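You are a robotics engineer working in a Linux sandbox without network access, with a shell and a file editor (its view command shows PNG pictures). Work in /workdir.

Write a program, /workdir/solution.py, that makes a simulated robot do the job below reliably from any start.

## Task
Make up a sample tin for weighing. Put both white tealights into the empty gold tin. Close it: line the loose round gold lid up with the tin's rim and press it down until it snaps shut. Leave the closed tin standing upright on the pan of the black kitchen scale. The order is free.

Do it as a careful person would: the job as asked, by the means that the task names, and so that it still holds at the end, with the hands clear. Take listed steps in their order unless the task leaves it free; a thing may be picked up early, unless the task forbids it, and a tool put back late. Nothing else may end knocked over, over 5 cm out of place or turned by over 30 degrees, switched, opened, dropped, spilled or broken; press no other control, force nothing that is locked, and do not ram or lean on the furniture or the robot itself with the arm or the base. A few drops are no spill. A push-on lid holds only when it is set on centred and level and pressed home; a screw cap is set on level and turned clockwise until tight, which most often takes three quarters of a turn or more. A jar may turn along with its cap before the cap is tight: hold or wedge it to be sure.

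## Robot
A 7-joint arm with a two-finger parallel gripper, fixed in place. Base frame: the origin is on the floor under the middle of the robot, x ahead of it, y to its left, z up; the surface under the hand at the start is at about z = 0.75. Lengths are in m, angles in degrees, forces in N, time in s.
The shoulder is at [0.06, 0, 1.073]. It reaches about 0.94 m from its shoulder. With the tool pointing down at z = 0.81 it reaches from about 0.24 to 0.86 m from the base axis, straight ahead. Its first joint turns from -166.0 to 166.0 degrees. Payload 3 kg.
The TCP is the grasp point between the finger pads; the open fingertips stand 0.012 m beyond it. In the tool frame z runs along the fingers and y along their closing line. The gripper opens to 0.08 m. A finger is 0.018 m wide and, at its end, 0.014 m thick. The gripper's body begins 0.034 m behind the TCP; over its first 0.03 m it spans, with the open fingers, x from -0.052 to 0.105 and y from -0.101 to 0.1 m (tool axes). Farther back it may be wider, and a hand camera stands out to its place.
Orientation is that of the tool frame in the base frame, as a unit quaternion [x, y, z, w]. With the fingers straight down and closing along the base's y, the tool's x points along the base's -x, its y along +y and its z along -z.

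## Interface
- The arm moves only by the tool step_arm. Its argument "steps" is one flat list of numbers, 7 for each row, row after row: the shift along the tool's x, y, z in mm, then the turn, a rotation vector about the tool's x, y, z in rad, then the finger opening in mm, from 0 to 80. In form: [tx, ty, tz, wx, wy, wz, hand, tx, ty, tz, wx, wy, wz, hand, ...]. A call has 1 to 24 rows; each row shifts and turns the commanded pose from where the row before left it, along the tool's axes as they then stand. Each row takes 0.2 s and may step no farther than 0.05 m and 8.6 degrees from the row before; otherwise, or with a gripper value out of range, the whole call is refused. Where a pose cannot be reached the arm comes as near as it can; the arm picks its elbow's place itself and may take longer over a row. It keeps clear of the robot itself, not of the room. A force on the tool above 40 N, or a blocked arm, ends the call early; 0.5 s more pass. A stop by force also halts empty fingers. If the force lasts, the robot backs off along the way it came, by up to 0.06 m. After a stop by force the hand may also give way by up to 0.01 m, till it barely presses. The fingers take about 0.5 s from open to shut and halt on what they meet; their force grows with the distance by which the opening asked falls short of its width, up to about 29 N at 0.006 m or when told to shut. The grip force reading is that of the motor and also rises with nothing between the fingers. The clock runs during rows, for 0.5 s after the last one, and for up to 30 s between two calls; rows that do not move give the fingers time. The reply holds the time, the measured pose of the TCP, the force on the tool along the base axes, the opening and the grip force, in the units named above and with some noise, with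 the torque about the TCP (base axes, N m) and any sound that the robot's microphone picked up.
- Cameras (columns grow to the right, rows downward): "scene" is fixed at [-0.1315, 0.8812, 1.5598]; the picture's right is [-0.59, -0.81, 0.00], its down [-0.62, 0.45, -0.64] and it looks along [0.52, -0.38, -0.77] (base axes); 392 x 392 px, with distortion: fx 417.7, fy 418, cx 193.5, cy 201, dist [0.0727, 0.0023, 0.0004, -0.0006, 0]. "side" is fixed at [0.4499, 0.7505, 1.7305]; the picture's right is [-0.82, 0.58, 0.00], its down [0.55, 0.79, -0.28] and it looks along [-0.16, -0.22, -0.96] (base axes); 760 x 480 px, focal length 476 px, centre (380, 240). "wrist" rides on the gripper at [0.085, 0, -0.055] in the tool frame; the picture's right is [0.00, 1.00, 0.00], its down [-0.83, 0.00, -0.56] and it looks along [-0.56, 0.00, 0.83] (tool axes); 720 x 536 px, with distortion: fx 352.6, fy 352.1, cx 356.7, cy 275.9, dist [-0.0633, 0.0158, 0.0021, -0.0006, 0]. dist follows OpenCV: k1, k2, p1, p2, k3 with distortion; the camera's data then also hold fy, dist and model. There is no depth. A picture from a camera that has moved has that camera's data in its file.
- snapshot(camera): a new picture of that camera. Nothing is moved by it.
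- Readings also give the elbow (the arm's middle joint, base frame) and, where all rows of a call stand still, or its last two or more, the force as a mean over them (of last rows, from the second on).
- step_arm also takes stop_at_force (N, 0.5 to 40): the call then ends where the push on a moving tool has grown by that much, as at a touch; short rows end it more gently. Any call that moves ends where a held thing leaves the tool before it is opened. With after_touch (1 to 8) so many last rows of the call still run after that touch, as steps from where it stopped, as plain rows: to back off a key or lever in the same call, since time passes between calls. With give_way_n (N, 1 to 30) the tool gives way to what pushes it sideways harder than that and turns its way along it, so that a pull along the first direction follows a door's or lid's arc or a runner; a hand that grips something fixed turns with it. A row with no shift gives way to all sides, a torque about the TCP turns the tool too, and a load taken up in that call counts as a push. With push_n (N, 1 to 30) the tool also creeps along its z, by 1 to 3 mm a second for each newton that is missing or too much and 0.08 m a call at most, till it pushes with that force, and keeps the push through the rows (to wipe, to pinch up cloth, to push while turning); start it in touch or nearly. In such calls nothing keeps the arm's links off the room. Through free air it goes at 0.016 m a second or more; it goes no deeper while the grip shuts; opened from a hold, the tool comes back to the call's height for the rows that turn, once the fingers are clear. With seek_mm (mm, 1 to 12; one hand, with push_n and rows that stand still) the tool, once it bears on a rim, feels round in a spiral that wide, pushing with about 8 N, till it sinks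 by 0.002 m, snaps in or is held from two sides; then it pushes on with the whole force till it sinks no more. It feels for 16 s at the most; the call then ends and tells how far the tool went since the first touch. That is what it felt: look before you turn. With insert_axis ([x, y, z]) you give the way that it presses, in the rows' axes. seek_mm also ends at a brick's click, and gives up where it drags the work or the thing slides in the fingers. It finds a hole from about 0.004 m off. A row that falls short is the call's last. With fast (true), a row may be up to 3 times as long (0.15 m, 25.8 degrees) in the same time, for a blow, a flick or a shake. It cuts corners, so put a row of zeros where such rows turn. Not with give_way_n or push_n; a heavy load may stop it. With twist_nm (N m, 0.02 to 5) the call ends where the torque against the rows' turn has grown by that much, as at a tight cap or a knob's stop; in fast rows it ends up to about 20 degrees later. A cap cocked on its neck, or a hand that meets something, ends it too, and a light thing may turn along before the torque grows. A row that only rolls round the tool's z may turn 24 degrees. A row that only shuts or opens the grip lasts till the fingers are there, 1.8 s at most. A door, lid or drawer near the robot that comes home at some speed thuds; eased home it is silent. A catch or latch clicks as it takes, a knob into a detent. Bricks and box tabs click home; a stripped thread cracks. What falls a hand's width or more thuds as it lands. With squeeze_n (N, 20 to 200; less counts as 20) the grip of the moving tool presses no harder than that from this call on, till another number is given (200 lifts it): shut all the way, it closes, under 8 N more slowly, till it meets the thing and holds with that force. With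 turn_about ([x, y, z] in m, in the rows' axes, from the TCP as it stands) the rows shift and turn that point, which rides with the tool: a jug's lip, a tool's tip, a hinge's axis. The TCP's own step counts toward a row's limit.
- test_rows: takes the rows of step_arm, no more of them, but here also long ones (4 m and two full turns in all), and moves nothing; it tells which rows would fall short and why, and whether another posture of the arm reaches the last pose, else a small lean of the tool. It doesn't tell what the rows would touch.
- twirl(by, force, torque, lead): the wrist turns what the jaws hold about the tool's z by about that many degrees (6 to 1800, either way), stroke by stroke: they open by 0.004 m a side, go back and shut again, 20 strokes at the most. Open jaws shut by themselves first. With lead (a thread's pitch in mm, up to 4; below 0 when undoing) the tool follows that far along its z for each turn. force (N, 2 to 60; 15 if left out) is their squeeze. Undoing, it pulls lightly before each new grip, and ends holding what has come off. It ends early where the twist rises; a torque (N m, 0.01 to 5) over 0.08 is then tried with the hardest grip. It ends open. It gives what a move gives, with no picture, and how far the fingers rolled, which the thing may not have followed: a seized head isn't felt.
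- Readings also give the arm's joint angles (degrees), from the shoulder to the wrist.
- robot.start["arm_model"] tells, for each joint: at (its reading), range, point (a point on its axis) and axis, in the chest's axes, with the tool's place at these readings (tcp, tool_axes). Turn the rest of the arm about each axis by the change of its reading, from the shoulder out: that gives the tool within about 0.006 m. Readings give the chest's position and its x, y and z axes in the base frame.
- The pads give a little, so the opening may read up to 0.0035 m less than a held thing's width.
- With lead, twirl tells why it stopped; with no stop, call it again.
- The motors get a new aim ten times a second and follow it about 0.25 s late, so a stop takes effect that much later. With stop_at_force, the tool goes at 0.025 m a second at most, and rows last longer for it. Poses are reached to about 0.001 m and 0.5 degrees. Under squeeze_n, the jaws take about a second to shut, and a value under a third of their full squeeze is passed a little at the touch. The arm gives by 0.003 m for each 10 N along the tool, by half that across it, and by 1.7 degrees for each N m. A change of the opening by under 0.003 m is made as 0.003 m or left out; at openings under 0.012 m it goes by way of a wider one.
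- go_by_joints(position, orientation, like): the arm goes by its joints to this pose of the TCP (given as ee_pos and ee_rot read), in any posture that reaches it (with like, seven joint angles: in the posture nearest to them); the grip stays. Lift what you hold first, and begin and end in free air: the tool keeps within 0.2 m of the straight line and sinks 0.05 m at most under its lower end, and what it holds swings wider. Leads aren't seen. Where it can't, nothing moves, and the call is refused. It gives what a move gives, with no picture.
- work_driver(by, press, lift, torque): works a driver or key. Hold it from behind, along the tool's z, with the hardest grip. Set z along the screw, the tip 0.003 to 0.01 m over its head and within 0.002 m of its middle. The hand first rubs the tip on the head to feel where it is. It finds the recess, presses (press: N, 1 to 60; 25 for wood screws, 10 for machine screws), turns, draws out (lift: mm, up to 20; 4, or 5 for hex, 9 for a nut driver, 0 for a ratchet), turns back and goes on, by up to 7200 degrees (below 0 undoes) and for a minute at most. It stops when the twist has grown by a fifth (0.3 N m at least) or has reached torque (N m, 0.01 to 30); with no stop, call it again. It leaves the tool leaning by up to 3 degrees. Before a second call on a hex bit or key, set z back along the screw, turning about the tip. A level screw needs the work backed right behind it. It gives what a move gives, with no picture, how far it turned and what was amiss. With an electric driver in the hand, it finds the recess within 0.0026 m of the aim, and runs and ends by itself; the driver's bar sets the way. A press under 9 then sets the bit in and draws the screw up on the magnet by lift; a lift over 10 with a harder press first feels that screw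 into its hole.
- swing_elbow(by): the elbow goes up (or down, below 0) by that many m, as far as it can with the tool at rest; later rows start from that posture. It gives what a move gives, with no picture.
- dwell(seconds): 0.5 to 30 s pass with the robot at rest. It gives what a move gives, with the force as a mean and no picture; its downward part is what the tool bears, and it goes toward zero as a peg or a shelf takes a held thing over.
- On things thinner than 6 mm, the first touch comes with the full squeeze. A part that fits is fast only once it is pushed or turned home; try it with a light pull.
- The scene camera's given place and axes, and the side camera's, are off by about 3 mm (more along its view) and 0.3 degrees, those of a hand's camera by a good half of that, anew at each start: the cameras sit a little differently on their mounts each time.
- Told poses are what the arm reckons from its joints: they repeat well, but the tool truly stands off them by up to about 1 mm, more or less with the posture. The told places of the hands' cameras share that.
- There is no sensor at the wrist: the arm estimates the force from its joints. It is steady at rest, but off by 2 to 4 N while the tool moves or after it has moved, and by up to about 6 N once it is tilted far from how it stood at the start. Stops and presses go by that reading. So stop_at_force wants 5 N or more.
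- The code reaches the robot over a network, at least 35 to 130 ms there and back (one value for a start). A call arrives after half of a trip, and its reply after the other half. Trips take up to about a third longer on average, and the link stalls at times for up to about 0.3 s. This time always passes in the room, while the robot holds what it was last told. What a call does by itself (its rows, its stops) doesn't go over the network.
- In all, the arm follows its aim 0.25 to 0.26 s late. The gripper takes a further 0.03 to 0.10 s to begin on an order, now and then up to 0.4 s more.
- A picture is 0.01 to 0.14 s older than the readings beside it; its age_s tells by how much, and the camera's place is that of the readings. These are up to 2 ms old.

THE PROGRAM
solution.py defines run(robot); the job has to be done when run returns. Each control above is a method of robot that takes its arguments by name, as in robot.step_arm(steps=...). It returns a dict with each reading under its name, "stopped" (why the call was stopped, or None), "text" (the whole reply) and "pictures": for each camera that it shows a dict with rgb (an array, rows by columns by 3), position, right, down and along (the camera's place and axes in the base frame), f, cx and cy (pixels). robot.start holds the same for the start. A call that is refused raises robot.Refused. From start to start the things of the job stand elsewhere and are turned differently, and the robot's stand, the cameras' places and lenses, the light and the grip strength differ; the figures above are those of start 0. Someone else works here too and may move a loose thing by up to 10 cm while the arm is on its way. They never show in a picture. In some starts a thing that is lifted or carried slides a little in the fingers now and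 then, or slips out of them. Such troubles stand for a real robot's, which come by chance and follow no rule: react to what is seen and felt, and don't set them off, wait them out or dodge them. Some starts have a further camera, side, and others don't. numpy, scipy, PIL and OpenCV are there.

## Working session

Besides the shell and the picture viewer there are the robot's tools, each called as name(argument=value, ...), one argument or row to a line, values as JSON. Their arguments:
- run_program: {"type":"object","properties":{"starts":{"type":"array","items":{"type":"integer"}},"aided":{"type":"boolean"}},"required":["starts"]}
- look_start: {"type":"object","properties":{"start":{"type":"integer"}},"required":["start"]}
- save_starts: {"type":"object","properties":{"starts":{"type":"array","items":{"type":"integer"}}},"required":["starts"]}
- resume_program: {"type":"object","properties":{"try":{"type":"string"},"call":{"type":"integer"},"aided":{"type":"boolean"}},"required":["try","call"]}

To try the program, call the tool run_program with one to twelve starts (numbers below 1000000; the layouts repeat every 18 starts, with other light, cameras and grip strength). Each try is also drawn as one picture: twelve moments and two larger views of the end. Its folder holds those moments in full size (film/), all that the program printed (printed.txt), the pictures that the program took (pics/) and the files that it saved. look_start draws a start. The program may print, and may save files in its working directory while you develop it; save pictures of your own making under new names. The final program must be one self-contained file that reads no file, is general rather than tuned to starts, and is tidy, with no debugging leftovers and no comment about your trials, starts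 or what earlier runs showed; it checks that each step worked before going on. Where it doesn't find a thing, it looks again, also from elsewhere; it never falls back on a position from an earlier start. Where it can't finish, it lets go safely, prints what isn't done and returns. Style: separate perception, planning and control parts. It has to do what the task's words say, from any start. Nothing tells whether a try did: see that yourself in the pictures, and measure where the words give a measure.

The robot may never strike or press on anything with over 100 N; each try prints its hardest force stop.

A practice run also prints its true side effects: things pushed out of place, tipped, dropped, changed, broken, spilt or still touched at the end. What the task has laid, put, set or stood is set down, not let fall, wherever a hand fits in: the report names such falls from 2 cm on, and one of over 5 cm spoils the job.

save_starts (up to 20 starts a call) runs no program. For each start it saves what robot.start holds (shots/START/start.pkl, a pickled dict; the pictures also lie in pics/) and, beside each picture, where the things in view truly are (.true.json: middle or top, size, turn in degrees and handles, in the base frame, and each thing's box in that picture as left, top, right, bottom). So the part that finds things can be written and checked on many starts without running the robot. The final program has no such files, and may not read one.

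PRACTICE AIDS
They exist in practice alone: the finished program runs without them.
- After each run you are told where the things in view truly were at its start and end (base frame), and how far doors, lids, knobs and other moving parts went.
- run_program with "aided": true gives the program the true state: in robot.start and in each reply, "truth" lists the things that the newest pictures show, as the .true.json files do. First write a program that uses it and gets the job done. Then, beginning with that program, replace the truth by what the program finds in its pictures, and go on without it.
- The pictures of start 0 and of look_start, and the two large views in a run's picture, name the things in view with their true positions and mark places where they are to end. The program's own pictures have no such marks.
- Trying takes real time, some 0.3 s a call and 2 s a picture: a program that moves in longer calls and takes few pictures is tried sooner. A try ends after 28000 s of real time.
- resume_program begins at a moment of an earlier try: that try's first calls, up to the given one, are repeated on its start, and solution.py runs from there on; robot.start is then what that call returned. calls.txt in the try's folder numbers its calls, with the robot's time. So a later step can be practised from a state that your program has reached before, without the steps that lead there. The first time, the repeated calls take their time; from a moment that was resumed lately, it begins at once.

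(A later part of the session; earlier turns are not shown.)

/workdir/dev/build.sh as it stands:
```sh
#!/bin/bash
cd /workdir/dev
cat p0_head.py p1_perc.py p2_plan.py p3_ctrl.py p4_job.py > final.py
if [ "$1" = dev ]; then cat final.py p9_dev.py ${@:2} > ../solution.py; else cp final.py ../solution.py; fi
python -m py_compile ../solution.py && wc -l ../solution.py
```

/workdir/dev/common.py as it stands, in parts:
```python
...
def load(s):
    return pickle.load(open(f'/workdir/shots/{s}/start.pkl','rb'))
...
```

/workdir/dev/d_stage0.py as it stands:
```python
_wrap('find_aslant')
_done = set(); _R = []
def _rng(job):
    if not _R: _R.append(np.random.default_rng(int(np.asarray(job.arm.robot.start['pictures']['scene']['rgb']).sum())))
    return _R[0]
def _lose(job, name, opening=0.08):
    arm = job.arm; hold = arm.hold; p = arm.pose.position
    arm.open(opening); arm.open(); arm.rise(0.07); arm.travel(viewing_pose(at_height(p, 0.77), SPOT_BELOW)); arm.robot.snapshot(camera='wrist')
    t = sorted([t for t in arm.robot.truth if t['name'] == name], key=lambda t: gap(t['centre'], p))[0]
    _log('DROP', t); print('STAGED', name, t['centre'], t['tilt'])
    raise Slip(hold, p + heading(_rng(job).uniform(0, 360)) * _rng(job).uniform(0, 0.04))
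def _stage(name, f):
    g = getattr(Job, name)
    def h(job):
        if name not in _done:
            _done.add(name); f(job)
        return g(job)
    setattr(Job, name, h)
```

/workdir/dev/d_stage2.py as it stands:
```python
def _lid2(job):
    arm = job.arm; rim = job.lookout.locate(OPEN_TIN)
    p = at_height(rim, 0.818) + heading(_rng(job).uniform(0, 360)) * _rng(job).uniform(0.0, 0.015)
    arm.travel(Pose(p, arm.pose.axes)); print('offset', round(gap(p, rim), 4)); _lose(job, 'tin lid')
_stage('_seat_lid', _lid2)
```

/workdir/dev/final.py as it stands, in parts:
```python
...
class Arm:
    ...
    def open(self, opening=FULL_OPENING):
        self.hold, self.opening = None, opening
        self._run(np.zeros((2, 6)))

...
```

run_program(
  starts=[112,113,114,115,116,117,1018,2023,3030,4037,5044,6051],
)

```text
start 112: the program ran to its end; ended at 106 s after 90 calls; force stops 0; side effects: none; picture: runs/024_start112/film.png
truly, at the start (base frame, m): tealight middle [0.32, 0.42, 0.758], turned 0.0 degrees; candle tin middle [0.18, 0.45, 0.773], turned 0.0 degrees; tealight middle [0.08, 0.57, 0.758], turned 0.0 degrees; kitchen scale pan top [0.3, 0.688, 0.768], turned 0.0 degrees; tin lid middle [0.05, 0.45, 0.755], turned 0.0 degrees; wooden wick holder middle [-0.105, 0.64, 0.751], turned 95.0 degrees; wooden wick holder middle [-0.135, 0.64, 0.751], turned 88.0 degrees; short candle wick middle [-0.195, 0.63, 0.756], turned 96.0 degrees
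truly, at the end (base frame, m): tealight middle [0.294, 0.685, 0.797], turned -64.0 degrees; candle tin middle [0.297, 0.691, 0.791], turned -4.0 degrees; tealight middle [0.293, 0.689, 0.78], turned 14.0 degrees; kitchen scale pan top [0.3, 0.688, 0.768], turned 0.0 degrees; tin lid middle [0.297, 0.691, 0.812], turned 89.0 degrees; kitchen scale middle [0.3, 0.67, 0.759], turned 0.0 degrees; kitchen scale tare button middle [0.355, 0.584, 0.769], slid to -0.0 (shut 0.0, open 0.002); stirring stick middle [0.153, 0.81, 0.829], turned 0.0 degrees; stirrer pot middle [0.13, 0.81, 0.79], turned 0.0 degrees; wax pellet tub middle [0.23, 0.93, 0.803], turned 0.0 degrees; fragrance bottle cap middle [0.024, 0.849, 0.805], turned 14.0 degrees; dial middle [0.4, 0.95, 0.798], turned to 0.0 degrees (shut 0.0, open 355.0); fragrance bottle middle [0.024, 0.849, 0.779], turned 14.0 degrees; melter power switch middle [0.624, 0.757, 0.81], turned to 90.0 degrees (shut 0.0, open 90.0); kitchen timer middle [0.4, 0.95, 0.767], turned 0.0 degrees; fragrance bottle cap middle [-0.038, 0.831, 0.805], turned 2.0 degrees
truly, parts that move: kitchen scale tare button slides from 0 (shut) to 2 (open) mm: -0 at the start, -0 to -0 on the way, -0 at the end; dial turns from 0 (shut) to 355 (open) degrees: 0 at the start, 0 to 0 on the way, 0 at the end; melter power switch turns from 0 (shut) to 90 (open) degrees: 90 at the start, 90 to 90 on the way, 90 at the end; wax tap turns from 0 (shut) to 90 (open) degrees: 0 at the start, 0 to 0 on the way, 0 at the end
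Done: the closed tin stands on the scale with both tealights in it.

start 113: the program ran to its end; ended at 124 s after 105 calls; force stops 0; side effects: none; picture: runs/024_start113/film.png
truly, at the start (base frame, m): tealight middle [0.27, 0.42, 0.758], turned 0.0 degrees; candle tin middle [0.13, 0.45, 0.773], turned 0.0 degrees; tealight middle [0.03, 0.57, 0.758], turned 0.0 degrees; kitchen scale pan top [0.25, 0.688, 0.768], turned 0.0 degrees; tin lid middle [0.0, 0.45, 0.755], turned 0.0 degrees; kitchen scale tare button middle [0.305, 0.584, 0.769], slid to -0.0 (shut 0.0, open 0.002); kitchen scale middle [0.25, 0.67, 0.759], turned 0.0 degrees
truly, at the end (base frame, m): tealight middle [0.25, 0.69, 0.797], turned -47.0 degrees; candle tin middle [0.251, 0.69, 0.791], turned -5.0 degrees; tealight middle [0.25, 0.692, 0.78], turned -7.0 degrees; kitchen scale pan top [0.25, 0.688, 0.768], turned 0.0 degrees; tin lid middle [0.251, 0.69, 0.812], turned 94.0 degrees; kitchen scale tare button middle [0.305, 0.584, 0.769], slid to -0.0 (shut 0.0, open 0.002); kitchen scale middle [0.25, 0.67, 0.759], turned 0.0 degrees; stirring stick middle [0.103, 0.81, 0.829], turned 0.0 degrees; stirrer pot middle [0.08, 0.81, 0.79], turned 0.0 degrees; wax pellet tub middle [0.18, 0.93, 0.803], turned 0.0 degrees; fragrance bottle cap middle [-0.026, 0.849, 0.805], turned 14.0 degrees; dial middle [0.35, 0.95, 0.798], turned to 0.0 degrees (shut 0.0, open 355.0); melter power switch middle [0.574, 0.757, 0.81], turned to 90.0 degrees (shut 0.0, open 90.0); fragrance bottle middle [-0.026, 0.849, 0.779], turned 14.0 degrees; kitchen timer middle [0.35, 0.95, 0.767], turned 0.0 degrees; fragrance bottle cap middle [-0.088, 0.831, 0.805], turned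 2.0 degrees
truly, parts that move: kitchen scale tare button slides from 0 (shut) to 2 (open) mm: -0 at the start, -0 to -0 on the way, -0 at the end; dial turns from 0 (shut) to 355 (open) degrees: 0 at the start, 0 to 0 on the way, 0 at the end; melter power switch turns from 0 (shut) to 90 (open) degrees: 90 at the start, 90 to 90 on the way, 90 at the end; wax tap turns from 0 (shut) to 90 (open) degrees: 0 at the start, 0 to 0 on the way, 0 at the end
Trying again: the tealight is no longer where it was.
Done: the closed tin stands on the scale with both tealights in it.

start 114: the program ran to its end; ended at 133 s after 111 calls; force stops 0; side effects: none; picture: runs/024_start114/film.png
truly, at the start (base frame, m): tealight middle [0.27, 0.47, 0.758], turned 0.0 degrees; candle tin middle [0.13, 0.5, 0.773], turned 0.0 degrees; tealight middle [0.03, 0.62, 0.758], turned 0.0 degrees; kitchen scale pan top [0.25, 0.738, 0.768], turned 0.0 degrees; tin lid middle [0.0, 0.5, 0.755], turned 0.0 degrees; wooden wick holder middle [-0.155, 0.69, 0.751], turned 95.0 degrees; short candle wick middle [-0.245, 0.68, 0.756], turned 96.0 degrees; wooden wick holder middle [-0.185, 0.69, 0.751], turned 88.0 degrees; short candle wick middle [-0.27, 0.68, 0.756], turned 93.0 degrees; short candle wick middle [-0.296, 0.68, 0.756], turned 90.0 degrees
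truly, at the end (base frame, m): tealight middle [0.241, 0.743, 0.797], turned -52.0 degrees; candle tin middle [0.249, 0.737, 0.791], turned -8.0 degrees; tealight middle [0.247, 0.74, 0.78], turned -5.0 degrees; kitchen scale pan top [0.25, 0.738, 0.768], turned 0.0 degrees; tin lid middle [0.249, 0.737, 0.812], turned 84.0 degrees; kitchen scale tare button middle [0.305, 0.634, 0.769], slid to -0.0 (shut 0.0, open 0.002); kitchen scale middle [0.25, 0.72, 0.759], turned 0.0 degrees; stirring stick middle [0.103, 0.86, 0.829], turned 0.0 degrees; stirrer pot middle [0.08, 0.86, 0.79], turned 0.0 degrees; wax pellet tub middle [0.18, 0.98, 0.803], turned 0.0 degrees; fragrance bottle cap middle [-0.026, 0.899, 0.805], turned 14.0 degrees; dial middle [0.35, 1.0, 0.798], turned to 0.0 degrees (shut 0.0, open 355.0); fragrance bottle middle [-0.026, 0.899, 0.779], turned 14.0 degrees; melter power switch middle [0.574, 0.807, 0.81], turned to 90.0 degrees (shut 0.0, open 90.0); kitchen timer middle [0.35, 1.0, 0.767], turned 0.0 degrees; fragrance bottle cap middle [-0.088, 0.881, 0.805], turned 2.0 degrees
truly, parts that move: kitchen scale tare button slides from 0 (shut) to 2 (open) mm: -0 at the start, -0 to -0 on the way, -0 at the end; dial turns from 0 (shut) to 355 (open) degrees: 0 at the start, 0 to 0 on the way, 0 at the end; melter power switch turns from 0 (shut) to 90 (open) degrees: 90 at the start, 90 to 90 on the way, 90 at the end; wax tap turns from 0 (shut) to 90 (open) degrees: 0 at the start, 0 to 0 on the way, 0 at the end
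Trying again: the fingers missed the tealight.
Done: the closed tin stands on the scale with both tealights in it.

start 115: the program ran to its end; ended at 117 s after 94 calls; force stops 0; side effects: none; picture: runs/024_start115/film.png
truly, at the start (base frame, m): tealight middle [0.32, 0.52, 0.758], turned 0.0 degrees; candle tin middle [0.18, 0.55, 0.773], turned 0.0 degrees; tealight middle [0.08, 0.67, 0.758], turned 0.0 degrees; kitchen scale pan top [0.3, 0.788, 0.768], turned 0.0 degrees
truly, at the end (base frame, m): tealight middle [0.302, 0.789, 0.797], turned -50.0 degrees; candle tin middle [0.301, 0.791, 0.791], turned -3.0 degrees; tealight middle [0.305, 0.791, 0.78], turned 13.0 degrees; kitchen scale pan top [0.3, 0.788, 0.768], turned 0.0 degrees; tin lid middle [0.301, 0.791, 0.812], turned 94.0 degrees; kitchen scale middle [0.3, 0.77, 0.759], turned 0.0 degrees; kitchen scale tare button middle [0.355, 0.684, 0.769], slid to -0.0 (shut 0.0, open 0.002); stirring stick middle [0.153, 0.91, 0.829], turned 0.0 degrees; stirrer pot middle [0.13, 0.91, 0.79], turned 0.0 degrees; wax pellet tub middle [0.23, 1.03, 0.803], turned 0.0 degrees; fragrance bottle cap middle [0.024, 0.949, 0.805], turned 14.0 degrees; dial middle [0.4, 1.05, 0.798], turned to 0.0 degrees (shut 0.0, open 355.0); fragrance bottle middle [0.024, 0.949, 0.779], turned 14.0 degrees; melter power switch middle [0.624, 0.857, 0.81], turned to 90.0 degrees (shut 0.0, open 90.0); kitchen timer middle [0.4, 1.05, 0.767], turned 0.0 degrees; fragrance bottle cap middle [-0.038, 0.931, 0.805], turned 2.0 degrees
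truly, parts that move: kitchen scale tare button slides from 0 (shut) to 2 (open) mm: -0 at the start, -0 to -0 on the way, -0 at the end; dial turns from 0 (shut) to 355 (open) degrees: 0 at the start, 0 to 0 on the way, 0 at the end; melter power switch turns from 0 (shut) to 90 (open) degrees: 90 at the start, 90 to 90 on the way, 90 at the end
Done: the closed tin stands on the scale with both tealights in it.

start 116: the program ran to its end; ended at 110 s after 98 calls; force stops 0; side effects: none; picture: runs/024_start116/film.png
truly, at the start (base frame, m): tealight middle [0.37, 0.42, 0.758], turned 0.0 degrees; candle tin middle [0.23, 0.45, 0.773], turned 0.0 degrees; tealight middle [0.13, 0.57, 0.758], turned 0.0 degrees; kitchen scale pan top [0.35, 0.688, 0.768], turned 0.0 degrees
truly, at the end (base frame, m): tealight middle [0.352, 0.69, 0.78], turned -65.0 degrees; candle tin middle [0.351, 0.689, 0.791], turned 0.0 degrees; tealight middle [0.352, 0.691, 0.797], turned 24.0 degrees; kitchen scale pan top [0.35, 0.688, 0.768], turned 0.0 degrees; tin lid middle [0.351, 0.689, 0.812], turned 72.0 degrees; kitchen scale middle [0.35, 0.67, 0.759], turned 0.0 degrees; kitchen scale tare button middle [0.405, 0.584, 0.769], slid to -0.0 (shut 0.0, open 0.002); stirring stick middle [0.203, 0.81, 0.829], turned 0.0 degrees; stirrer pot middle [0.18, 0.81, 0.79], turned 0.0 degrees; wax pellet tub middle [0.28, 0.93, 0.803], turned 0.0 degrees; fragrance bottle cap middle [0.074, 0.849, 0.805], turned 14.0 degrees; dial middle [0.45, 0.95, 0.798], turned to 0.0 degrees (shut 0.0, open 355.0); fragrance bottle middle [0.074, 0.849, 0.779], turned 14.0 degrees; melter power switch middle [0.674, 0.757, 0.81], turned to 90.0 degrees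 (shut 0.0, open 90.0); kitchen timer middle [0.45, 0.95, 0.767], turned 0.0 degrees; fragrance bottle cap middle [0.012, 0.831, 0.805], turned 2.0 degrees
truly, parts that move: kitchen scale tare button slides from 0 (shut) to 2 (open) mm: -0 at the start, -0 to -0 on the way, -0 at the end; melter power switch turns from 0 (shut) to 90 (open) degrees: 90 at the start, 90 to 90 on the way, 90 at the end; wax tap turns from 0 (shut) to 90 (open) degrees: 0 at the start, 0 to 0 on the way, 0 at the end; dial turns from 0 (shut) to 355 (open) degrees: 0 at the start, 0 to 0 on the way, 0 at the end
Done: the closed tin stands on the scale with both tealights in it.

start 117: the program ran to its end; ended at 109 s after 93 calls; force stops 0; side effects: none; picture: runs/024_start117/film.png
truly, at the start (base frame, m): tealight middle [0.488, 0.177, 0.758], turned -45.0 degrees; candle tin middle [0.41, 0.297, 0.773], turned -45.0 degrees; tealight middle [0.424, 0.453, 0.758], turned -45.0 degrees; kitchen scale pan top [0.663, 0.381, 0.768], turned -45.0 degrees
truly, at the end (base frame, m): tealight middle [0.66, 0.389, 0.797], turned -93.0 degrees; candle tin middle [0.664, 0.383, 0.791], turned -51.0 degrees; tealight middle [0.665, 0.383, 0.78], turned -93.0 degrees; kitchen scale pan top [0.663, 0.381, 0.768], turned -45.0 degrees; tin lid middle [0.664, 0.383, 0.812], turned 38.0 degrees; kitchen scale tare button middle [0.629, 0.268, 0.769], slid to -0.0 (shut 0.0, open 0.002); kitchen scale middle [0.65, 0.368, 0.759], turned -45.0 degrees; stirring stick middle [0.645, 0.571, 0.829], turned -45.0 degrees; stirrer pot middle [0.629, 0.587, 0.79], turned -45.0 degrees; wax pellet tub middle [0.785, 0.601, 0.803], turned -45.0 degrees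; fragrance bottle cap middle [0.582, 0.69, 0.805], turned -31.0 degrees; dial middle [0.919, 0.495, 0.798], turned to 0.0 degrees (shut 0.0, open 355.0); melter power switch middle [0.941, 0.201, 0.81], turned to 90.0 degrees (shut 0.0, open 90.0); fragrance bottle middle [0.582, 0.69, 0.779], turned -31.0 degrees; kitchen timer middle [0.919, 0.495, 0.767], turned -45.0 degrees; fragrance bottle cap middle [0.525, 0.721, 0.805], turned -43.0 degrees
truly, parts that move: kitchen scale tare button slides from 0 (shut) to 2 (open) mm: -0 at the start, -0 to -0 on the way, -0 at the end; dial turns from 0 (shut) to 355 (open) degrees: 0 at the start, 0 to 0 on the way, 0 at the end; melter power switch turns from 0 (shut) to 90 (open) degrees: 90 at the start, 90 to 90 on the way, 90 at the end; wax tap turns from 0 (shut) to 90 (open) degrees: 0 at the start, 0 to 0 on the way, 0 at the end
Done: the closed tin stands on the scale with both tealights in it.

start 1018: the program ran to its end; ended at 111 s after 94 calls; force stops 0; side effects: none; picture: runs/024_start1018/film.png
truly, at the start (base frame, m): tealight middle [0.37, 0.52, 0.758], turned 0.0 degrees; candle tin middle [0.23, 0.55, 0.773], turned 0.0 degrees; tealight middle [0.13, 0.67, 0.758], turned 0.0 degrees; kitchen scale pan top [0.35, 0.788, 0.768], turned 0.0 degrees; kitchen scale tare button middle [0.405, 0.684, 0.769], slid to -0.0 (shut 0.0, open 0.002); tin lid middle [0.1, 0.55, 0.755], turned 0.0 degrees; kitchen scale middle [0.35, 0.77, 0.759], turned 0.0 degrees
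truly, at the end (base frame, m): tealight middle [0.351, 0.794, 0.797], turned -65.0 degrees; candle tin middle [0.352, 0.793, 0.791], turned -3.0 degrees; tealight middle [0.349, 0.795, 0.78], turned 14.0 degrees; kitchen scale pan top [0.35, 0.788, 0.768], turned 0.0 degrees; tin lid middle [0.352, 0.793, 0.812], turned 89.0 degrees; kitchen scale middle [0.35, 0.77, 0.759], turned 0.0 degrees; kitchen scale tare button middle [0.405, 0.684, 0.769], slid to -0.0 (shut 0.0, open 0.002); stirring stick middle [0.203, 0.91, 0.829], turned 0.0 degrees; stirrer pot middle [0.18, 0.91, 0.79], turned 0.0 degrees; wax pellet tub middle [0.28, 1.03, 0.803], turned 0.0 degrees; fragrance bottle cap middle [0.074, 0.949, 0.805], turned 14.0 degrees; dial middle [0.45, 1.05, 0.798], turned to 0.0 degrees (shut 0.0, open 355.0); fragrance bottle middle [0.074, 0.949, 0.779], turned 14.0 degrees; melter power switch middle [0.674, 0.857, 0.81], turned to 90.0 degrees (shut 0.0, open 90.0); kitchen timer middle [0.45, 1.05, 0.767], turned 0.0 degrees; fragrance bottle cap middle [0.012, 0.931, 0.805], turned 2.0 degrees
truly, parts that move: kitchen scale tare button slides from 0 (shut) to 2 (open) mm: -0 at the start, -0 to -0 on the way, -0 at the end; dial turns from 0 (shut) to 355 (open) degrees: 0 at the start, 0 to 0 on the way, 0 at the end; melter power switch turns from 0 (shut) to 90 (open) degrees: 90 at the start, 90 to 90 on the way, 90 at the end
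Done: the closed tin stands on the scale with both tealights in it.

start 2023: the program ran to its end; ended at 104 s after 90 calls; force stops 0; side effects: none; picture: runs/024_start2023/film.png
truly, at the start (base frame, m): tealight middle [0.32, 0.52, 0.758], turned 0.0 degrees; candle tin middle [0.18, 0.55, 0.773], turned 0.0 degrees; tealight middle [0.08, 0.67, 0.758], turned 0.0 degrees; kitchen scale pan top [0.3, 0.788, 0.768], turned 0.0 degrees
truly, at the end (base frame, m): tealight middle [0.303, 0.791, 0.797], turned -47.0 degrees; candle tin middle [0.301, 0.788, 0.791], turned -3.0 degrees; tealight middle [0.302, 0.788, 0.78], turned 16.0 degrees; kitchen scale pan top [0.3, 0.788, 0.768], turned 0.0 degrees; tin lid middle [0.301, 0.788, 0.812], turned 90.0 degrees; kitchen scale tare button middle [0.355, 0.684, 0.769], slid to -0.0 (shut 0.0, open 0.002); kitchen scale middle [0.3, 0.77, 0.759], turned 0.0 degrees; stirring stick middle [0.153, 0.91, 0.829], turned 0.0 degrees; stirrer pot middle [0.13, 0.91, 0.79], turned 0.0 degrees; wax pellet tub middle [0.23, 1.03, 0.803], turned 0.0 degrees; fragrance bottle cap middle [0.024, 0.949, 0.805], turned 14.0 degrees; dial middle [0.4, 1.05, 0.798], turned to 0.0 degrees (shut 0.0, open 355.0); fragrance bottle middle [0.024, 0.949, 0.779], turned 14.0 degrees; melter power switch middle [0.624, 0.857, 0.81], turned to 90.0 degrees (shut 0.0, open 90.0); kitchen timer middle [0.4, 1.05, 0.767], turned 0.0 degrees; fragrance bottle cap middle [-0.038, 0.931, 0.805], turned 2.0 degrees
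truly, parts that move: kitchen scale tare button slides from 0 (shut) to 2 (open) mm: -0 at the start, -0 to -0 on the way, -0 at the end; dial turns from 0 (shut) to 355 (open) degrees: 0 at the start, 0 to 0 on the way, 0 at the end; melter power switch turns from 0 (shut) to 90 (open) degrees: 90 at the start, 90 to 90 on the way, 90 at the end
Done: the closed tin stands on the scale with both tealights in it.

start 3030: the program ran to its end; ended at 113 s after 95 calls; force stops 0; side effects: none; picture: runs/024_start3030/film.png
truly, at the start (base frame, m): tealight middle [0.27, 0.47, 0.758], turned 0.0 degrees; candle tin middle [0.13, 0.5, 0.773], turned 0.0 degrees; tealight middle [0.03, 0.62, 0.758], turned 0.0 degrees; kitchen scale pan top [0.25, 0.738, 0.768], turned 0.0 degrees; kitchen scale tare button middle [0.305, 0.634, 0.769], slid to -0.0 (shut 0.0, open 0.002); tin lid middle [0.0, 0.5, 0.755], turned 0.0 degrees
truly, at the end (base frame, m): tealight middle [0.249, 0.738, 0.797], turned -2.0 degrees; candle tin middle [0.249, 0.74, 0.791], turned -5.0 degrees; tealight middle [0.25, 0.732, 0.78], turned -24.0 degrees; kitchen scale pan top [0.25, 0.738, 0.768], turned 0.0 degrees; tin lid middle [0.249, 0.74, 0.812], turned 84.0 degrees; kitchen scale tare button middle [0.305, 0.634, 0.769], slid to -0.0 (shut 0.0, open 0.002); kitchen scale middle [0.25, 0.72, 0.759], turned 0.0 degrees; stirring stick middle [0.103, 0.86, 0.829], turned 0.0 degrees; stirrer pot middle [0.08, 0.86, 0.79], turned 0.0 degrees; wax pellet tub middle [0.18, 0.98, 0.803], turned 0.0 degrees; fragrance bottle cap middle [-0.026, 0.899, 0.805], turned 14.0 degrees; dial middle [0.35, 1.0, 0.798], turned to 0.0 degrees (shut 0.0, open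 355.0); fragrance bottle middle [-0.026, 0.899, 0.779], turned 14.0 degrees; melter power switch middle [0.574, 0.807, 0.81], turned to 90.0 degrees (shut 0.0, open 90.0); kitchen timer middle [0.35, 1.0, 0.767], turned 0.0 degrees; fragrance bottle cap middle [-0.088, 0.881, 0.805], turned 2.0 degrees
truly, parts that move: kitchen scale tare button slides from 0 (shut) to 2 (open) mm: -0 at the start, -0 to -0 on the way, -0 at the end; dial turns from 0 (shut) to 355 (open) degrees: 0 at the start, 0 to 0 on the way, 0 at the end; melter power switch turns from 0 (shut) to 90 (open) degrees: 90 at the start, 90 to 90 on the way, 90 at the end; wax tap turns from 0 (shut) to 90 (open) degrees: 0 at the start, 0 to 0 on the way, 0 at the end
Done: the closed tin stands on the scale with both tealights in it.

start 4037: the program ran to its end; ended at 111 s after 94 calls; force stops 0; side effects: none; picture: runs/024_start4037/film.png
truly, at the start (base frame, m): tealight middle [0.27, 0.42, 0.758], turned 0.0 degrees; candle tin middle [0.13, 0.45, 0.773], turned 0.0 degrees; tealight middle [0.03, 0.57, 0.758], turned 0.0 degrees; kitchen scale pan top [0.25, 0.688, 0.768], turned 0.0 degrees; tin lid middle [0.0, 0.45, 0.755], turned 0.0 degrees
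truly, at the end (base frame, m): tealight middle [0.251, 0.686, 0.797], turned -50.0 degrees; candle tin middle [0.25, 0.689, 0.791], turned -5.0 degrees; tealight middle [0.253, 0.689, 0.78], turned -44.0 degrees; kitchen scale pan top [0.25, 0.688, 0.768], turned 0.0 degrees; tin lid middle [0.25, 0.689, 0.812], turned 83.0 degrees; kitchen scale tare button middle [0.305, 0.584, 0.769], slid to -0.0 (shut 0.0, open 0.002); kitchen scale middle [0.25, 0.67, 0.759], turned 0.0 degrees; stirring stick middle [0.103, 0.81, 0.829], turned 0.0 degrees; stirrer pot middle [0.08, 0.81, 0.79], turned 0.0 degrees; wax pellet tub middle [0.18, 0.93, 0.803], turned 0.0 degrees; fragrance bottle cap middle [-0.026, 0.849, 0.805], turned 14.0 degrees; dial middle [0.35, 0.95, 0.798], turned to 0.0 degrees (shut 0.0, open 355.0); fragrance bottle middle [-0.026, 0.849, 0.779], turned 14.0 degrees; melter power switch middle [0.574, 0.757, 0.81], turned to 90.0 degrees (shut 0.0, open 90.0); kitchen timer middle [0.35, 0.95, 0.767], turned 0.0 degrees; fragrance bottle middle [-0.088, 0.831, 0.779], turned 2.0 degrees
truly, parts that move: kitchen scale tare button slides from 0 (shut) to 2 (open) mm: -0 at the start, -0 to -0 on the way, -0 at the end; dial turns from 0 (shut) to 355 (open) degrees: 0 at the start, 0 to 0 on the way, 0 at the end; melter power switch turns from 0 (shut) to 90 (open) degrees: 90 at the start, 90 to 90 on the way, 90 at the end; melter thermostat turns from 0 (shut) to 135 (open) degrees: 45 at the start, 45 to 45 on the way, 45 at the end
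Done: the closed tin stands on the scale with both tealights in it.

start 5044: the program ran to its end; ended at 110 s after 95 calls; force stops 0; side effects: none; picture: runs/024_start5044/film.png
truly, at the start (base frame, m): tealight middle [0.32, 0.42, 0.758], turned 0.0 degrees; candle tin middle [0.18, 0.45, 0.773], turned 0.0 degrees; tealight middle [0.08, 0.57, 0.758], turned 0.0 degrees; kitchen scale pan top [0.3, 0.688, 0.768], turned 0.0 degrees; tin lid middle [0.05, 0.45, 0.755], turned 0.0 degrees; short candle wick middle [-0.195, 0.63, 0.756], turned 96.0 degrees; short candle wick middle [-0.22, 0.63, 0.756], turned 93.0 degrees; short candle wick middle [-0.246, 0.63, 0.756], turned 90.0 degrees; wooden wick holder middle [-0.135, 0.64, 0.751], turned 88.0 degrees; wooden wick holder middle [-0.105, 0.64, 0.751], turned 95.0 degrees
truly, at the end (base frame, m): tealight middle [0.299, 0.683, 0.797], turned -63.0 degrees; candle tin middle [0.301, 0.69, 0.791], turned -5.0 degrees; tealight middle [0.296, 0.689, 0.78], turned 12.0 degrees; kitchen scale pan top [0.3, 0.688, 0.768], turned 0.0 degrees; tin lid middle [0.301, 0.69, 0.812], turned 85.0 degrees; kitchen scale middle [0.3, 0.67, 0.759], turned 0.0 degrees; kitchen scale tare button middle [0.355, 0.584, 0.769], slid to -0.0 (shut 0.0, open 0.002); stirring stick middle [0.153, 0.81, 0.829], turned 0.0 degrees; stirrer pot middle [0.13, 0.81, 0.79], turned 0.0 degrees; wax pellet tub middle [0.23, 0.93, 0.803], turned 0.0 degrees; fragrance bottle cap middle [0.024, 0.849, 0.805], turned 14.0 degrees; dial middle [0.4, 0.95, 0.798], turned to 0.0 degrees (shut 0.0, open 355.0); fragrance bottle middle [0.024, 0.849, 0.779], turned 14.0 degrees; melter power switch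 middle [0.624, 0.757, 0.81], turned to 90.0 degrees (shut 0.0, open 90.0); kitchen timer middle [0.4, 0.95, 0.767], turned 0.0 degrees; wax tap middle [0.688, 0.735, 0.964], turned to 0.0 degrees (shut 0.0, open 90.0)
truly, parts that move: kitchen scale tare button slides from 0 (shut) to 2 (open) mm: -0 at the start, -0 to -0 on the way, -0 at the end; dial turns from 0 (shut) to 355 (open) degrees: 0 at the start, 0 to 0 on the way, 0 at the end; melter power switch turns from 0 (shut) to 90 (open) degrees: 90 at the start, 90 to 90 on the way, 90 at the end; wax tap turns from 0 (shut) to 90 (open) degrees: 0 at the start, 0 to 0 on the way, 0 at the end
Done: the closed tin stands on the scale with both tealights in it.

start 6051: the program ran to its end; ended at 125 s after 108 calls; force stops 0; side effects: none; picture: runs/024_start6051/film.png
truly, at the start (base frame, m): tealight middle [0.27, 0.47, 0.758], turned 0.0 degrees; candle tin middle [0.13, 0.5, 0.773], turned 0.0 degrees; tealight middle [0.03, 0.62, 0.758], turned 0.0 degrees; kitchen scale pan top [0.25, 0.738, 0.768], turned 0.0 degrees
truly, at the end (base frame, m): tealight middle [0.25, 0.739, 0.797], turned 12.0 degrees; candle tin middle [0.25, 0.74, 0.791], turned -7.0 degrees; tealight middle [0.251, 0.739, 0.78], turned -107.0 degrees; kitchen scale pan top [0.25, 0.738, 0.768], turned 0.0 degrees; tin lid middle [0.25, 0.74, 0.812], turned 84.0 degrees; kitchen scale tare button middle [0.305, 0.634, 0.769], slid to -0.0 (shut 0.0, open 0.002); kitchen scale middle [0.25, 0.72, 0.759], turned 0.0 degrees; stirring stick middle [0.103, 0.86, 0.829], turned 0.0 degrees; stirrer pot middle [0.08, 0.86, 0.79], turned 0.0 degrees; wax pellet tub middle [0.18, 0.98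, 0.803], turned 0.0 degrees; fragrance bottle cap middle [-0.026, 0.899, 0.805], turned 14.0 degrees; dial middle [0.35, 1.0, 0.798], turned to 0.0 degrees (shut 0.0, open 355.0); melter power switch middle [0.574, 0.807, 0.81], turned to 90.0 degrees (shut 0.0, open 90.0); fragrance bottle middle [-0.026, 0.899, 0.779], turned 14.0 degrees; kitchen timer middle [0.35, 1.0, 0.767], turned 0.0 degrees; fragrance bottle cap middle [-0.088, 0.881, 0.805], turned 2.0 degrees
truly, parts that move: kitchen scale tare button slides from 0 (shut) to 2 (open) mm: -0 at the start, -0 to -0 on the way, -0 at the end; melter power switch turns from 0 (shut) to 90 (open) degrees: 90 at the start, 90 to 90 on the way, 90 at the end; melter thermostat turns from 0 (shut) to 135 (open) degrees: 45 at the start, 45 to 45 on the way, 45 at the end; dial turns from 0 (shut) to 355 (open) degrees: 0 at the start, 0 to 0 on the way, 0 at the end
Trying again: the fingers missed the tealight.
Done: the closed tin stands on the scale with both tealights in it.
```

```bash
cd /workdir; for s in 114 6051; do echo == $s; ls runs/024_start$s/pics | grep wrist.png | tr '\n' ' '; echo; python - <<EOF
import json,glob
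for f in sorted(glob.glob('runs/024_start$s/pics/*_wrist.json'))[6:16]:
    d=json.load(open(f)); print(f[-14:], d.get('position'))
EOF
done
```

```text
== 114
000_wrist.png 002_wrist.png 005_wrist.png 007_wrist.png 010_wrist.png 012_wrist.png 015_wrist.png 017_wrist.png 019_wrist.png 023_wrist.png 035_wrist.png 037_wrist.png 040_wrist.png 043_wrist.png 050_wrist.png 054_wrist.png 058_wrist.png 061_wrist.png 064_wrist.png 070_wrist.png 076_wrist.png 081_wrist.png 083_wrist.png 086_wrist.png 093_wrist.png 106_wrist.png 112_wrist.png 115_wrist.png 121_wrist.png 123_wrist.png 129_wrist.png 131_wrist.png 
015_wrist.json [0.0847, 0.4882, 0.9247]
017_wrist.json [0.1247, 0.4515, 0.9263]
019_wrist.json [0.0339, 0.5399, 0.952]
023_wrist.json [0.0746, 0.5443, 0.8815]
035_wrist.json [0.1238, 0.451, 0.9255]
037_wrist.json [0.0317, 0.5423, 0.9519]
040_wrist.json [0.114, 0.5151, 0.9515]
043_wrist.json [0.1137, 0.5053, 0.882]
050_wrist.json [0.1181, 0.4134, 0.8903]
054_wrist.json [0.1178, 0.4138, 0.8654]
== 6051
000_wrist.png 002_wrist.png 005_wrist.png 009_wrist.png 011_wrist.png 014_wrist.png 016_wrist.png 018_wrist.png 021_wrist.png 024_wrist.png 032_wrist.png 035_wrist.png 040_wrist.png 042_wrist.png 045_wrist.png 057_wrist.png 059_wrist.png 061_wrist.png 064_wrist.png 072_wrist.png 076_wrist.png 080_wrist.png 083_wrist.png 086_wrist.png 093_wrist.png 104_wrist.png 109_wrist.png 113_wrist.png 119_wrist.png 121_wrist.png 127_wrist.png 129_wrist.png 
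016_wrist.json [0.0883, 0.4905, 0.9257]
018_wrist.json [0.1282, 0.4533, 0.9262]
021_wrist.json [0.0356, 0.5436, 0.952]
024_wrist.json [0.0768, 0.548, 0.8814]
032_wrist.json [0.1202, 0.4164, 0.8906]
035_wrist.json [0.1192, 0.4165, 0.8658]
040_wrist.json [0.1248, 0.4538, 0.9262]
042_wrist.json [0.2412, 0.3997, 0.9512]
045_wrist.json [0.3199, 0.4006, 0.8824]
057_wrist.json [0.1241, 0.4552, 0.9255]
```

```bash
cd /workdir; python - <<'EOF'
import cv2, numpy as np
rows=[]
for s,ns in ((114,(19,23,37)),(6051,(42,45,59))):
    ims=[]
    for n in ns:
        im=cv2.resize(cv2.imread(f'runs/024_start{s}/pics/{n:03d}_wrist.png'),(480,357))
        cv2.putText(im,f'{s} #{n}',(8,22),0,0.7,(0,255,0),2); ims.append(im)
    rows.append(np.hstack(ims))
cv2.imwrite('dev/a.png',np.vstack(rows))
EOF
```

```text
(no output)
```

View /workdir/dev/a.png

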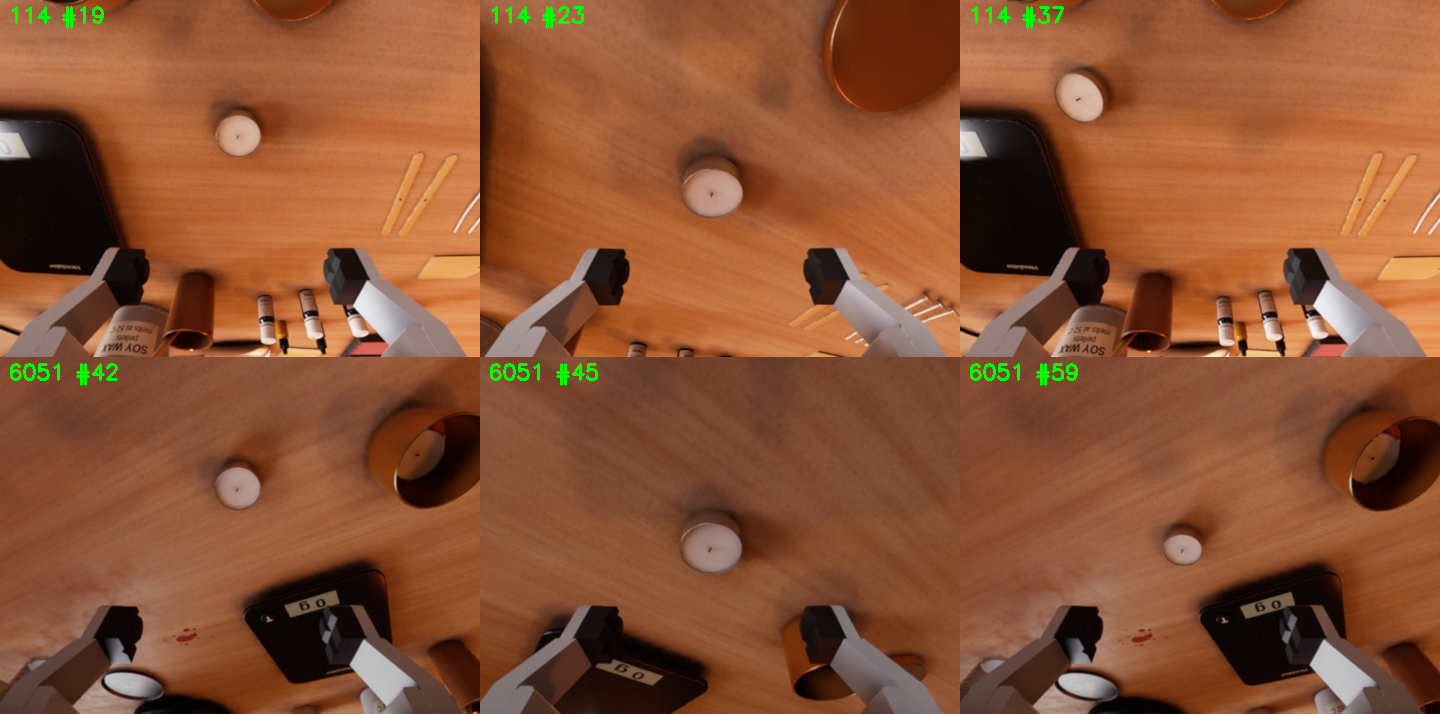

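```bash
cd /workdir/dev; md5sum ../solution.py; cp ../solution.py /workdir/dev/clean_v1.py; ./build.sh dev d_stage0.py d_stage2.py
```

```text
71c23ba3c2a1764d0927f1d05801aa29  ../solution.py
1253 ../solution.py
```

run_program(
  starts=[67,69],
  aided=true,
)

```text
start 67: the program ran to its end; ended at 175 s after 123 calls; force stops 0; side effects: none; picture: runs/025_start67/film.png
truly, at the start (base frame, m): tealight middle [0.37, -0.32, 0.758], turned -90.0 degrees; candle tin middle [0.4, -0.18, 0.773], turned -90.0 degrees; tealight middle [0.52, -0.08, 0.758], turned -90.0 degrees; kitchen scale pan top [0.638, -0.3, 0.768], turned -90.0 degrees; short candle wick middle [0.58, 0.195, 0.756], turned 6.0 degrees; short candle wick middle [0.58, 0.22, 0.756], turned 3.0 degrees; short candle wick middle [0.58, 0.245, 0.756], turned 0.0 degrees; wooden wick holder middle [0.59, 0.135, 0.751], turned -2.0 degrees; wooden wick holder middle [0.59, 0.105, 0.751], turned 5.0 degrees; tin lid middle [0.4, -0.05, 0.755], turned -90.0 degrees; wooden gift tag middle [0.71, 0.245, 0.751], turned -87.0 degrees; fragrance bottle cap middle [0.775, 0.1, 0.805], turned -100.0 degrees; tealight glass middle [0.453, 0.51, 0.764], turned -90.0 degrees; fragrance bottle middle [0.775, 0.1, 0.779], turned -100.0 degrees; fragrance bottle cap middle [0.781, 0.038, 0.805], turned -88.0 degrees; fragrance bottle middle [0.781, 0.038, 0.779], turned -88.0 degrees
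truly, at the end (base frame, m): tealight middle [0.639, -0.303, 0.78], turned -161.0 degrees; candle tin middle [0.641, -0.301, 0.791], turned -88.0 degrees; tealight middle [0.637, -0.302, 0.797], turned -77.0 degrees; kitchen scale pan top [0.638, -0.3, 0.768], turned -90.0 degrees; tin lid middle [0.641, -0.301, 0.812], turned 63.0 degrees; kitchen scale middle [0.62, -0.3, 0.759], turned -90.0 degrees; kitchen scale tare button middle [0.534, -0.355, 0.769], slid to -0.0 (shut 0.0, open 0.002); stirring stick middle [0.76, -0.153, 0.829], turned -90.0 degrees; stirrer pot middle [0.76, -0.13, 0.79], turned -90.0 degrees; wax pellet tub middle [0.88, -0.23, 0.803], turned -90.0 degrees; fragrance bottle cap middle [0.799, -0.024, 0.805], turned -76.0 degrees; fragrance bottle middle [0.799, -0.024, 0.779], turned -76.0 degrees; dial middle [0.9, -0.4, 0.798], turned to 0.0 degrees (shut 0.0, open 355.0); kitchen timer middle [0.9, -0.4, 0.767], turned -90.0 degrees; fragrance bottle cap middle [0.781, 0.038, 0.805], turned -88.0 degrees; melter power switch middle [0.707, -0.624, 0.81], turned to 90.0 degrees (shut 0.0, open 90.0)
truly, parts that move: kitchen scale tare button slides from 0 (shut) to 2 (open) mm: -0 at the start, -0 to -0 on the way, -0 at the end; dial turns from 0 (shut) to 355 (open) degrees: 0 at the start, 0 to 0 on the way, 0 at the end; melter power switch turns from 0 (shut) to 90 (open) degrees: 90 at the start, 90 to 90 on the way, 90 at the end
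offset 0.0063
STAGED tin lid [0.394, -0.174, 0.799] 13
Trying again: the lid slipped out of the fingers.
Done: the closed tin stands on the scale with both tealights in it.

start 69: the program ran to its end; ended at 179 s after 138 calls; force stops 0; side effects: none; picture: runs/025_start69/film.png
truly, at the start (base frame, m): tealight middle [0.37, -0.22, 0.758], turned -90.0 degrees; candle tin middle [0.4, -0.08, 0.773], turned -90.0 degrees; tealight middle [0.52, 0.02, 0.758], turned -90.0 degrees; kitchen scale pan top [0.638, -0.2, 0.768], turned -90.0 degrees; tin lid middle [0.4, 0.05, 0.755], turned -90.0 degrees; kitchen scale middle [0.62, -0.2, 0.759], turned -90.0 degrees; kitchen scale tare button middle [0.534, -0.255, 0.769], slid to -0.0 (shut 0.0, open 0.002); stirring stick middle [0.76, -0.053, 0.829], turned -90.0 degrees; stirrer pot middle [0.76, -0.03, 0.79], turned -90.0 degrees; fragrance bottle cap middle [0.799, 0.076, 0.805], turned -76.0 degrees; wooden wick holder middle [0.59, 0.205, 0.751], turned 5.0 degrees; fragrance bottle cap middle [0.781, 0.138, 0.805], turned -88.0 degrees; fragrance bottle middle [0.799, 0.076, 0.779], turned -76.0 degrees; wooden wick holder middle [0.59, 0.235, 0.751], turned -2.0 degrees; fragrance bottle middle [0.781, 0.138, 0.779], turned -88.0 degrees; fragrance bottle cap middle [0.775, 0.2, 0.805], turned -100.0 degrees
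truly, at the end (base frame, m): tealight middle [0.636, -0.207, 0.797], turned -148.0 degrees; candle tin middle [0.639, -0.201, 0.791], turned -95.0 degrees; tealight middle [0.639, -0.2, 0.78], turned -110.0 degrees; kitchen scale pan top [0.638, -0.2, 0.768], turned -90.0 degrees; tin lid middle [0.639, -0.201, 0.812], turned 72.0 degrees; kitchen scale middle [0.62, -0.2, 0.759], turned -90.0 degrees; kitchen scale tare button middle [0.534, -0.255, 0.769], slid to -0.0 (shut 0.0, open 0.002); stirring stick middle [0.76, -0.053, 0.829], turned -90.0 degrees; stirrer pot middle [0.76, -0.03, 0.79], turned -90.0 degrees; wax pellet tub middle [0.88, -0.13, 0.803], turned -90.0 degrees; fragrance bottle cap middle [0.799, 0.076, 0.805], turned -76.0 degrees; dial middle [0.9, -0.3, 0.798], turned to 0.0 degrees (shut 0.0, open 355.0); fragrance bottle middle [0.799, 0.076, 0.779], turned -76.0 degrees; melter power switch middle [0.707, -0.524, 0.81], turned to 90.0 degrees (shut 0.0, open 90.0); kitchen timer middle [0.9, -0.3, 0.767], turned -90.0 degrees; fragrance bottle cap middle [0.781, 0.138, 0.805], turned -88.0 degrees
truly, parts that move: kitchen scale tare button slides from 0 (shut) to 2 (open) mm: -0 at the start, -0 to -0 on the way, -0 at the end; dial turns from 0 (shut) to 355 (open) degrees: 0 at the start, 0 to 0 on the way, 0 at the end; melter power switch turns from 0 (shut) to 90 (open) degrees: 90 at the start, 90 to 90 on the way, 90 at the end
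Trying again: the fingers missed the tealight.
offset 0.0034
STAGED tin lid [0.402, -0.083, 0.799] 10
Trying again: the lid slipped out of the fingers.
Done: the closed tin stands on the scale with both tealights in it.
```

```bash
cd /workdir/dev; ./build.sh; md5sum ../solution.py; grep -h put_back ../runs/025_start6[79]/log.txt | cut -c1-200
```

```text
1189 ../solution.py
71c23ba3c2a1764d0927f1d05801aa29  ../solution.py
116.1 move/travel/put_back [0.3983, -0.0502, 0.8141] [0.8, 0.9, -0.2] 0.0699   
119.3 feel/put_back/recover [0.3983, -0.0508, 0.7661] [0.3, 0.4, 0.0] 0.0699   
120.5 open/let_go/put_back [0.3982, -0.0509, 0.7662] [0.1, 0.3, 0.1] 0.0799   
124.3 move/travel/put_back [0.3994, 0.0517, 0.8141] [0.9, -0.4, 1.0] 0.0702   
127.5 feel/put_back/recover [0.4001, 0.0507, 0.7661] [0.2, -1.2, 1.2] 0.0702   
128.6 open/let_go/put_back [0.4001, 0.0507, 0.7658] [0.4, -1.0, 0.9] 0.0801   
```

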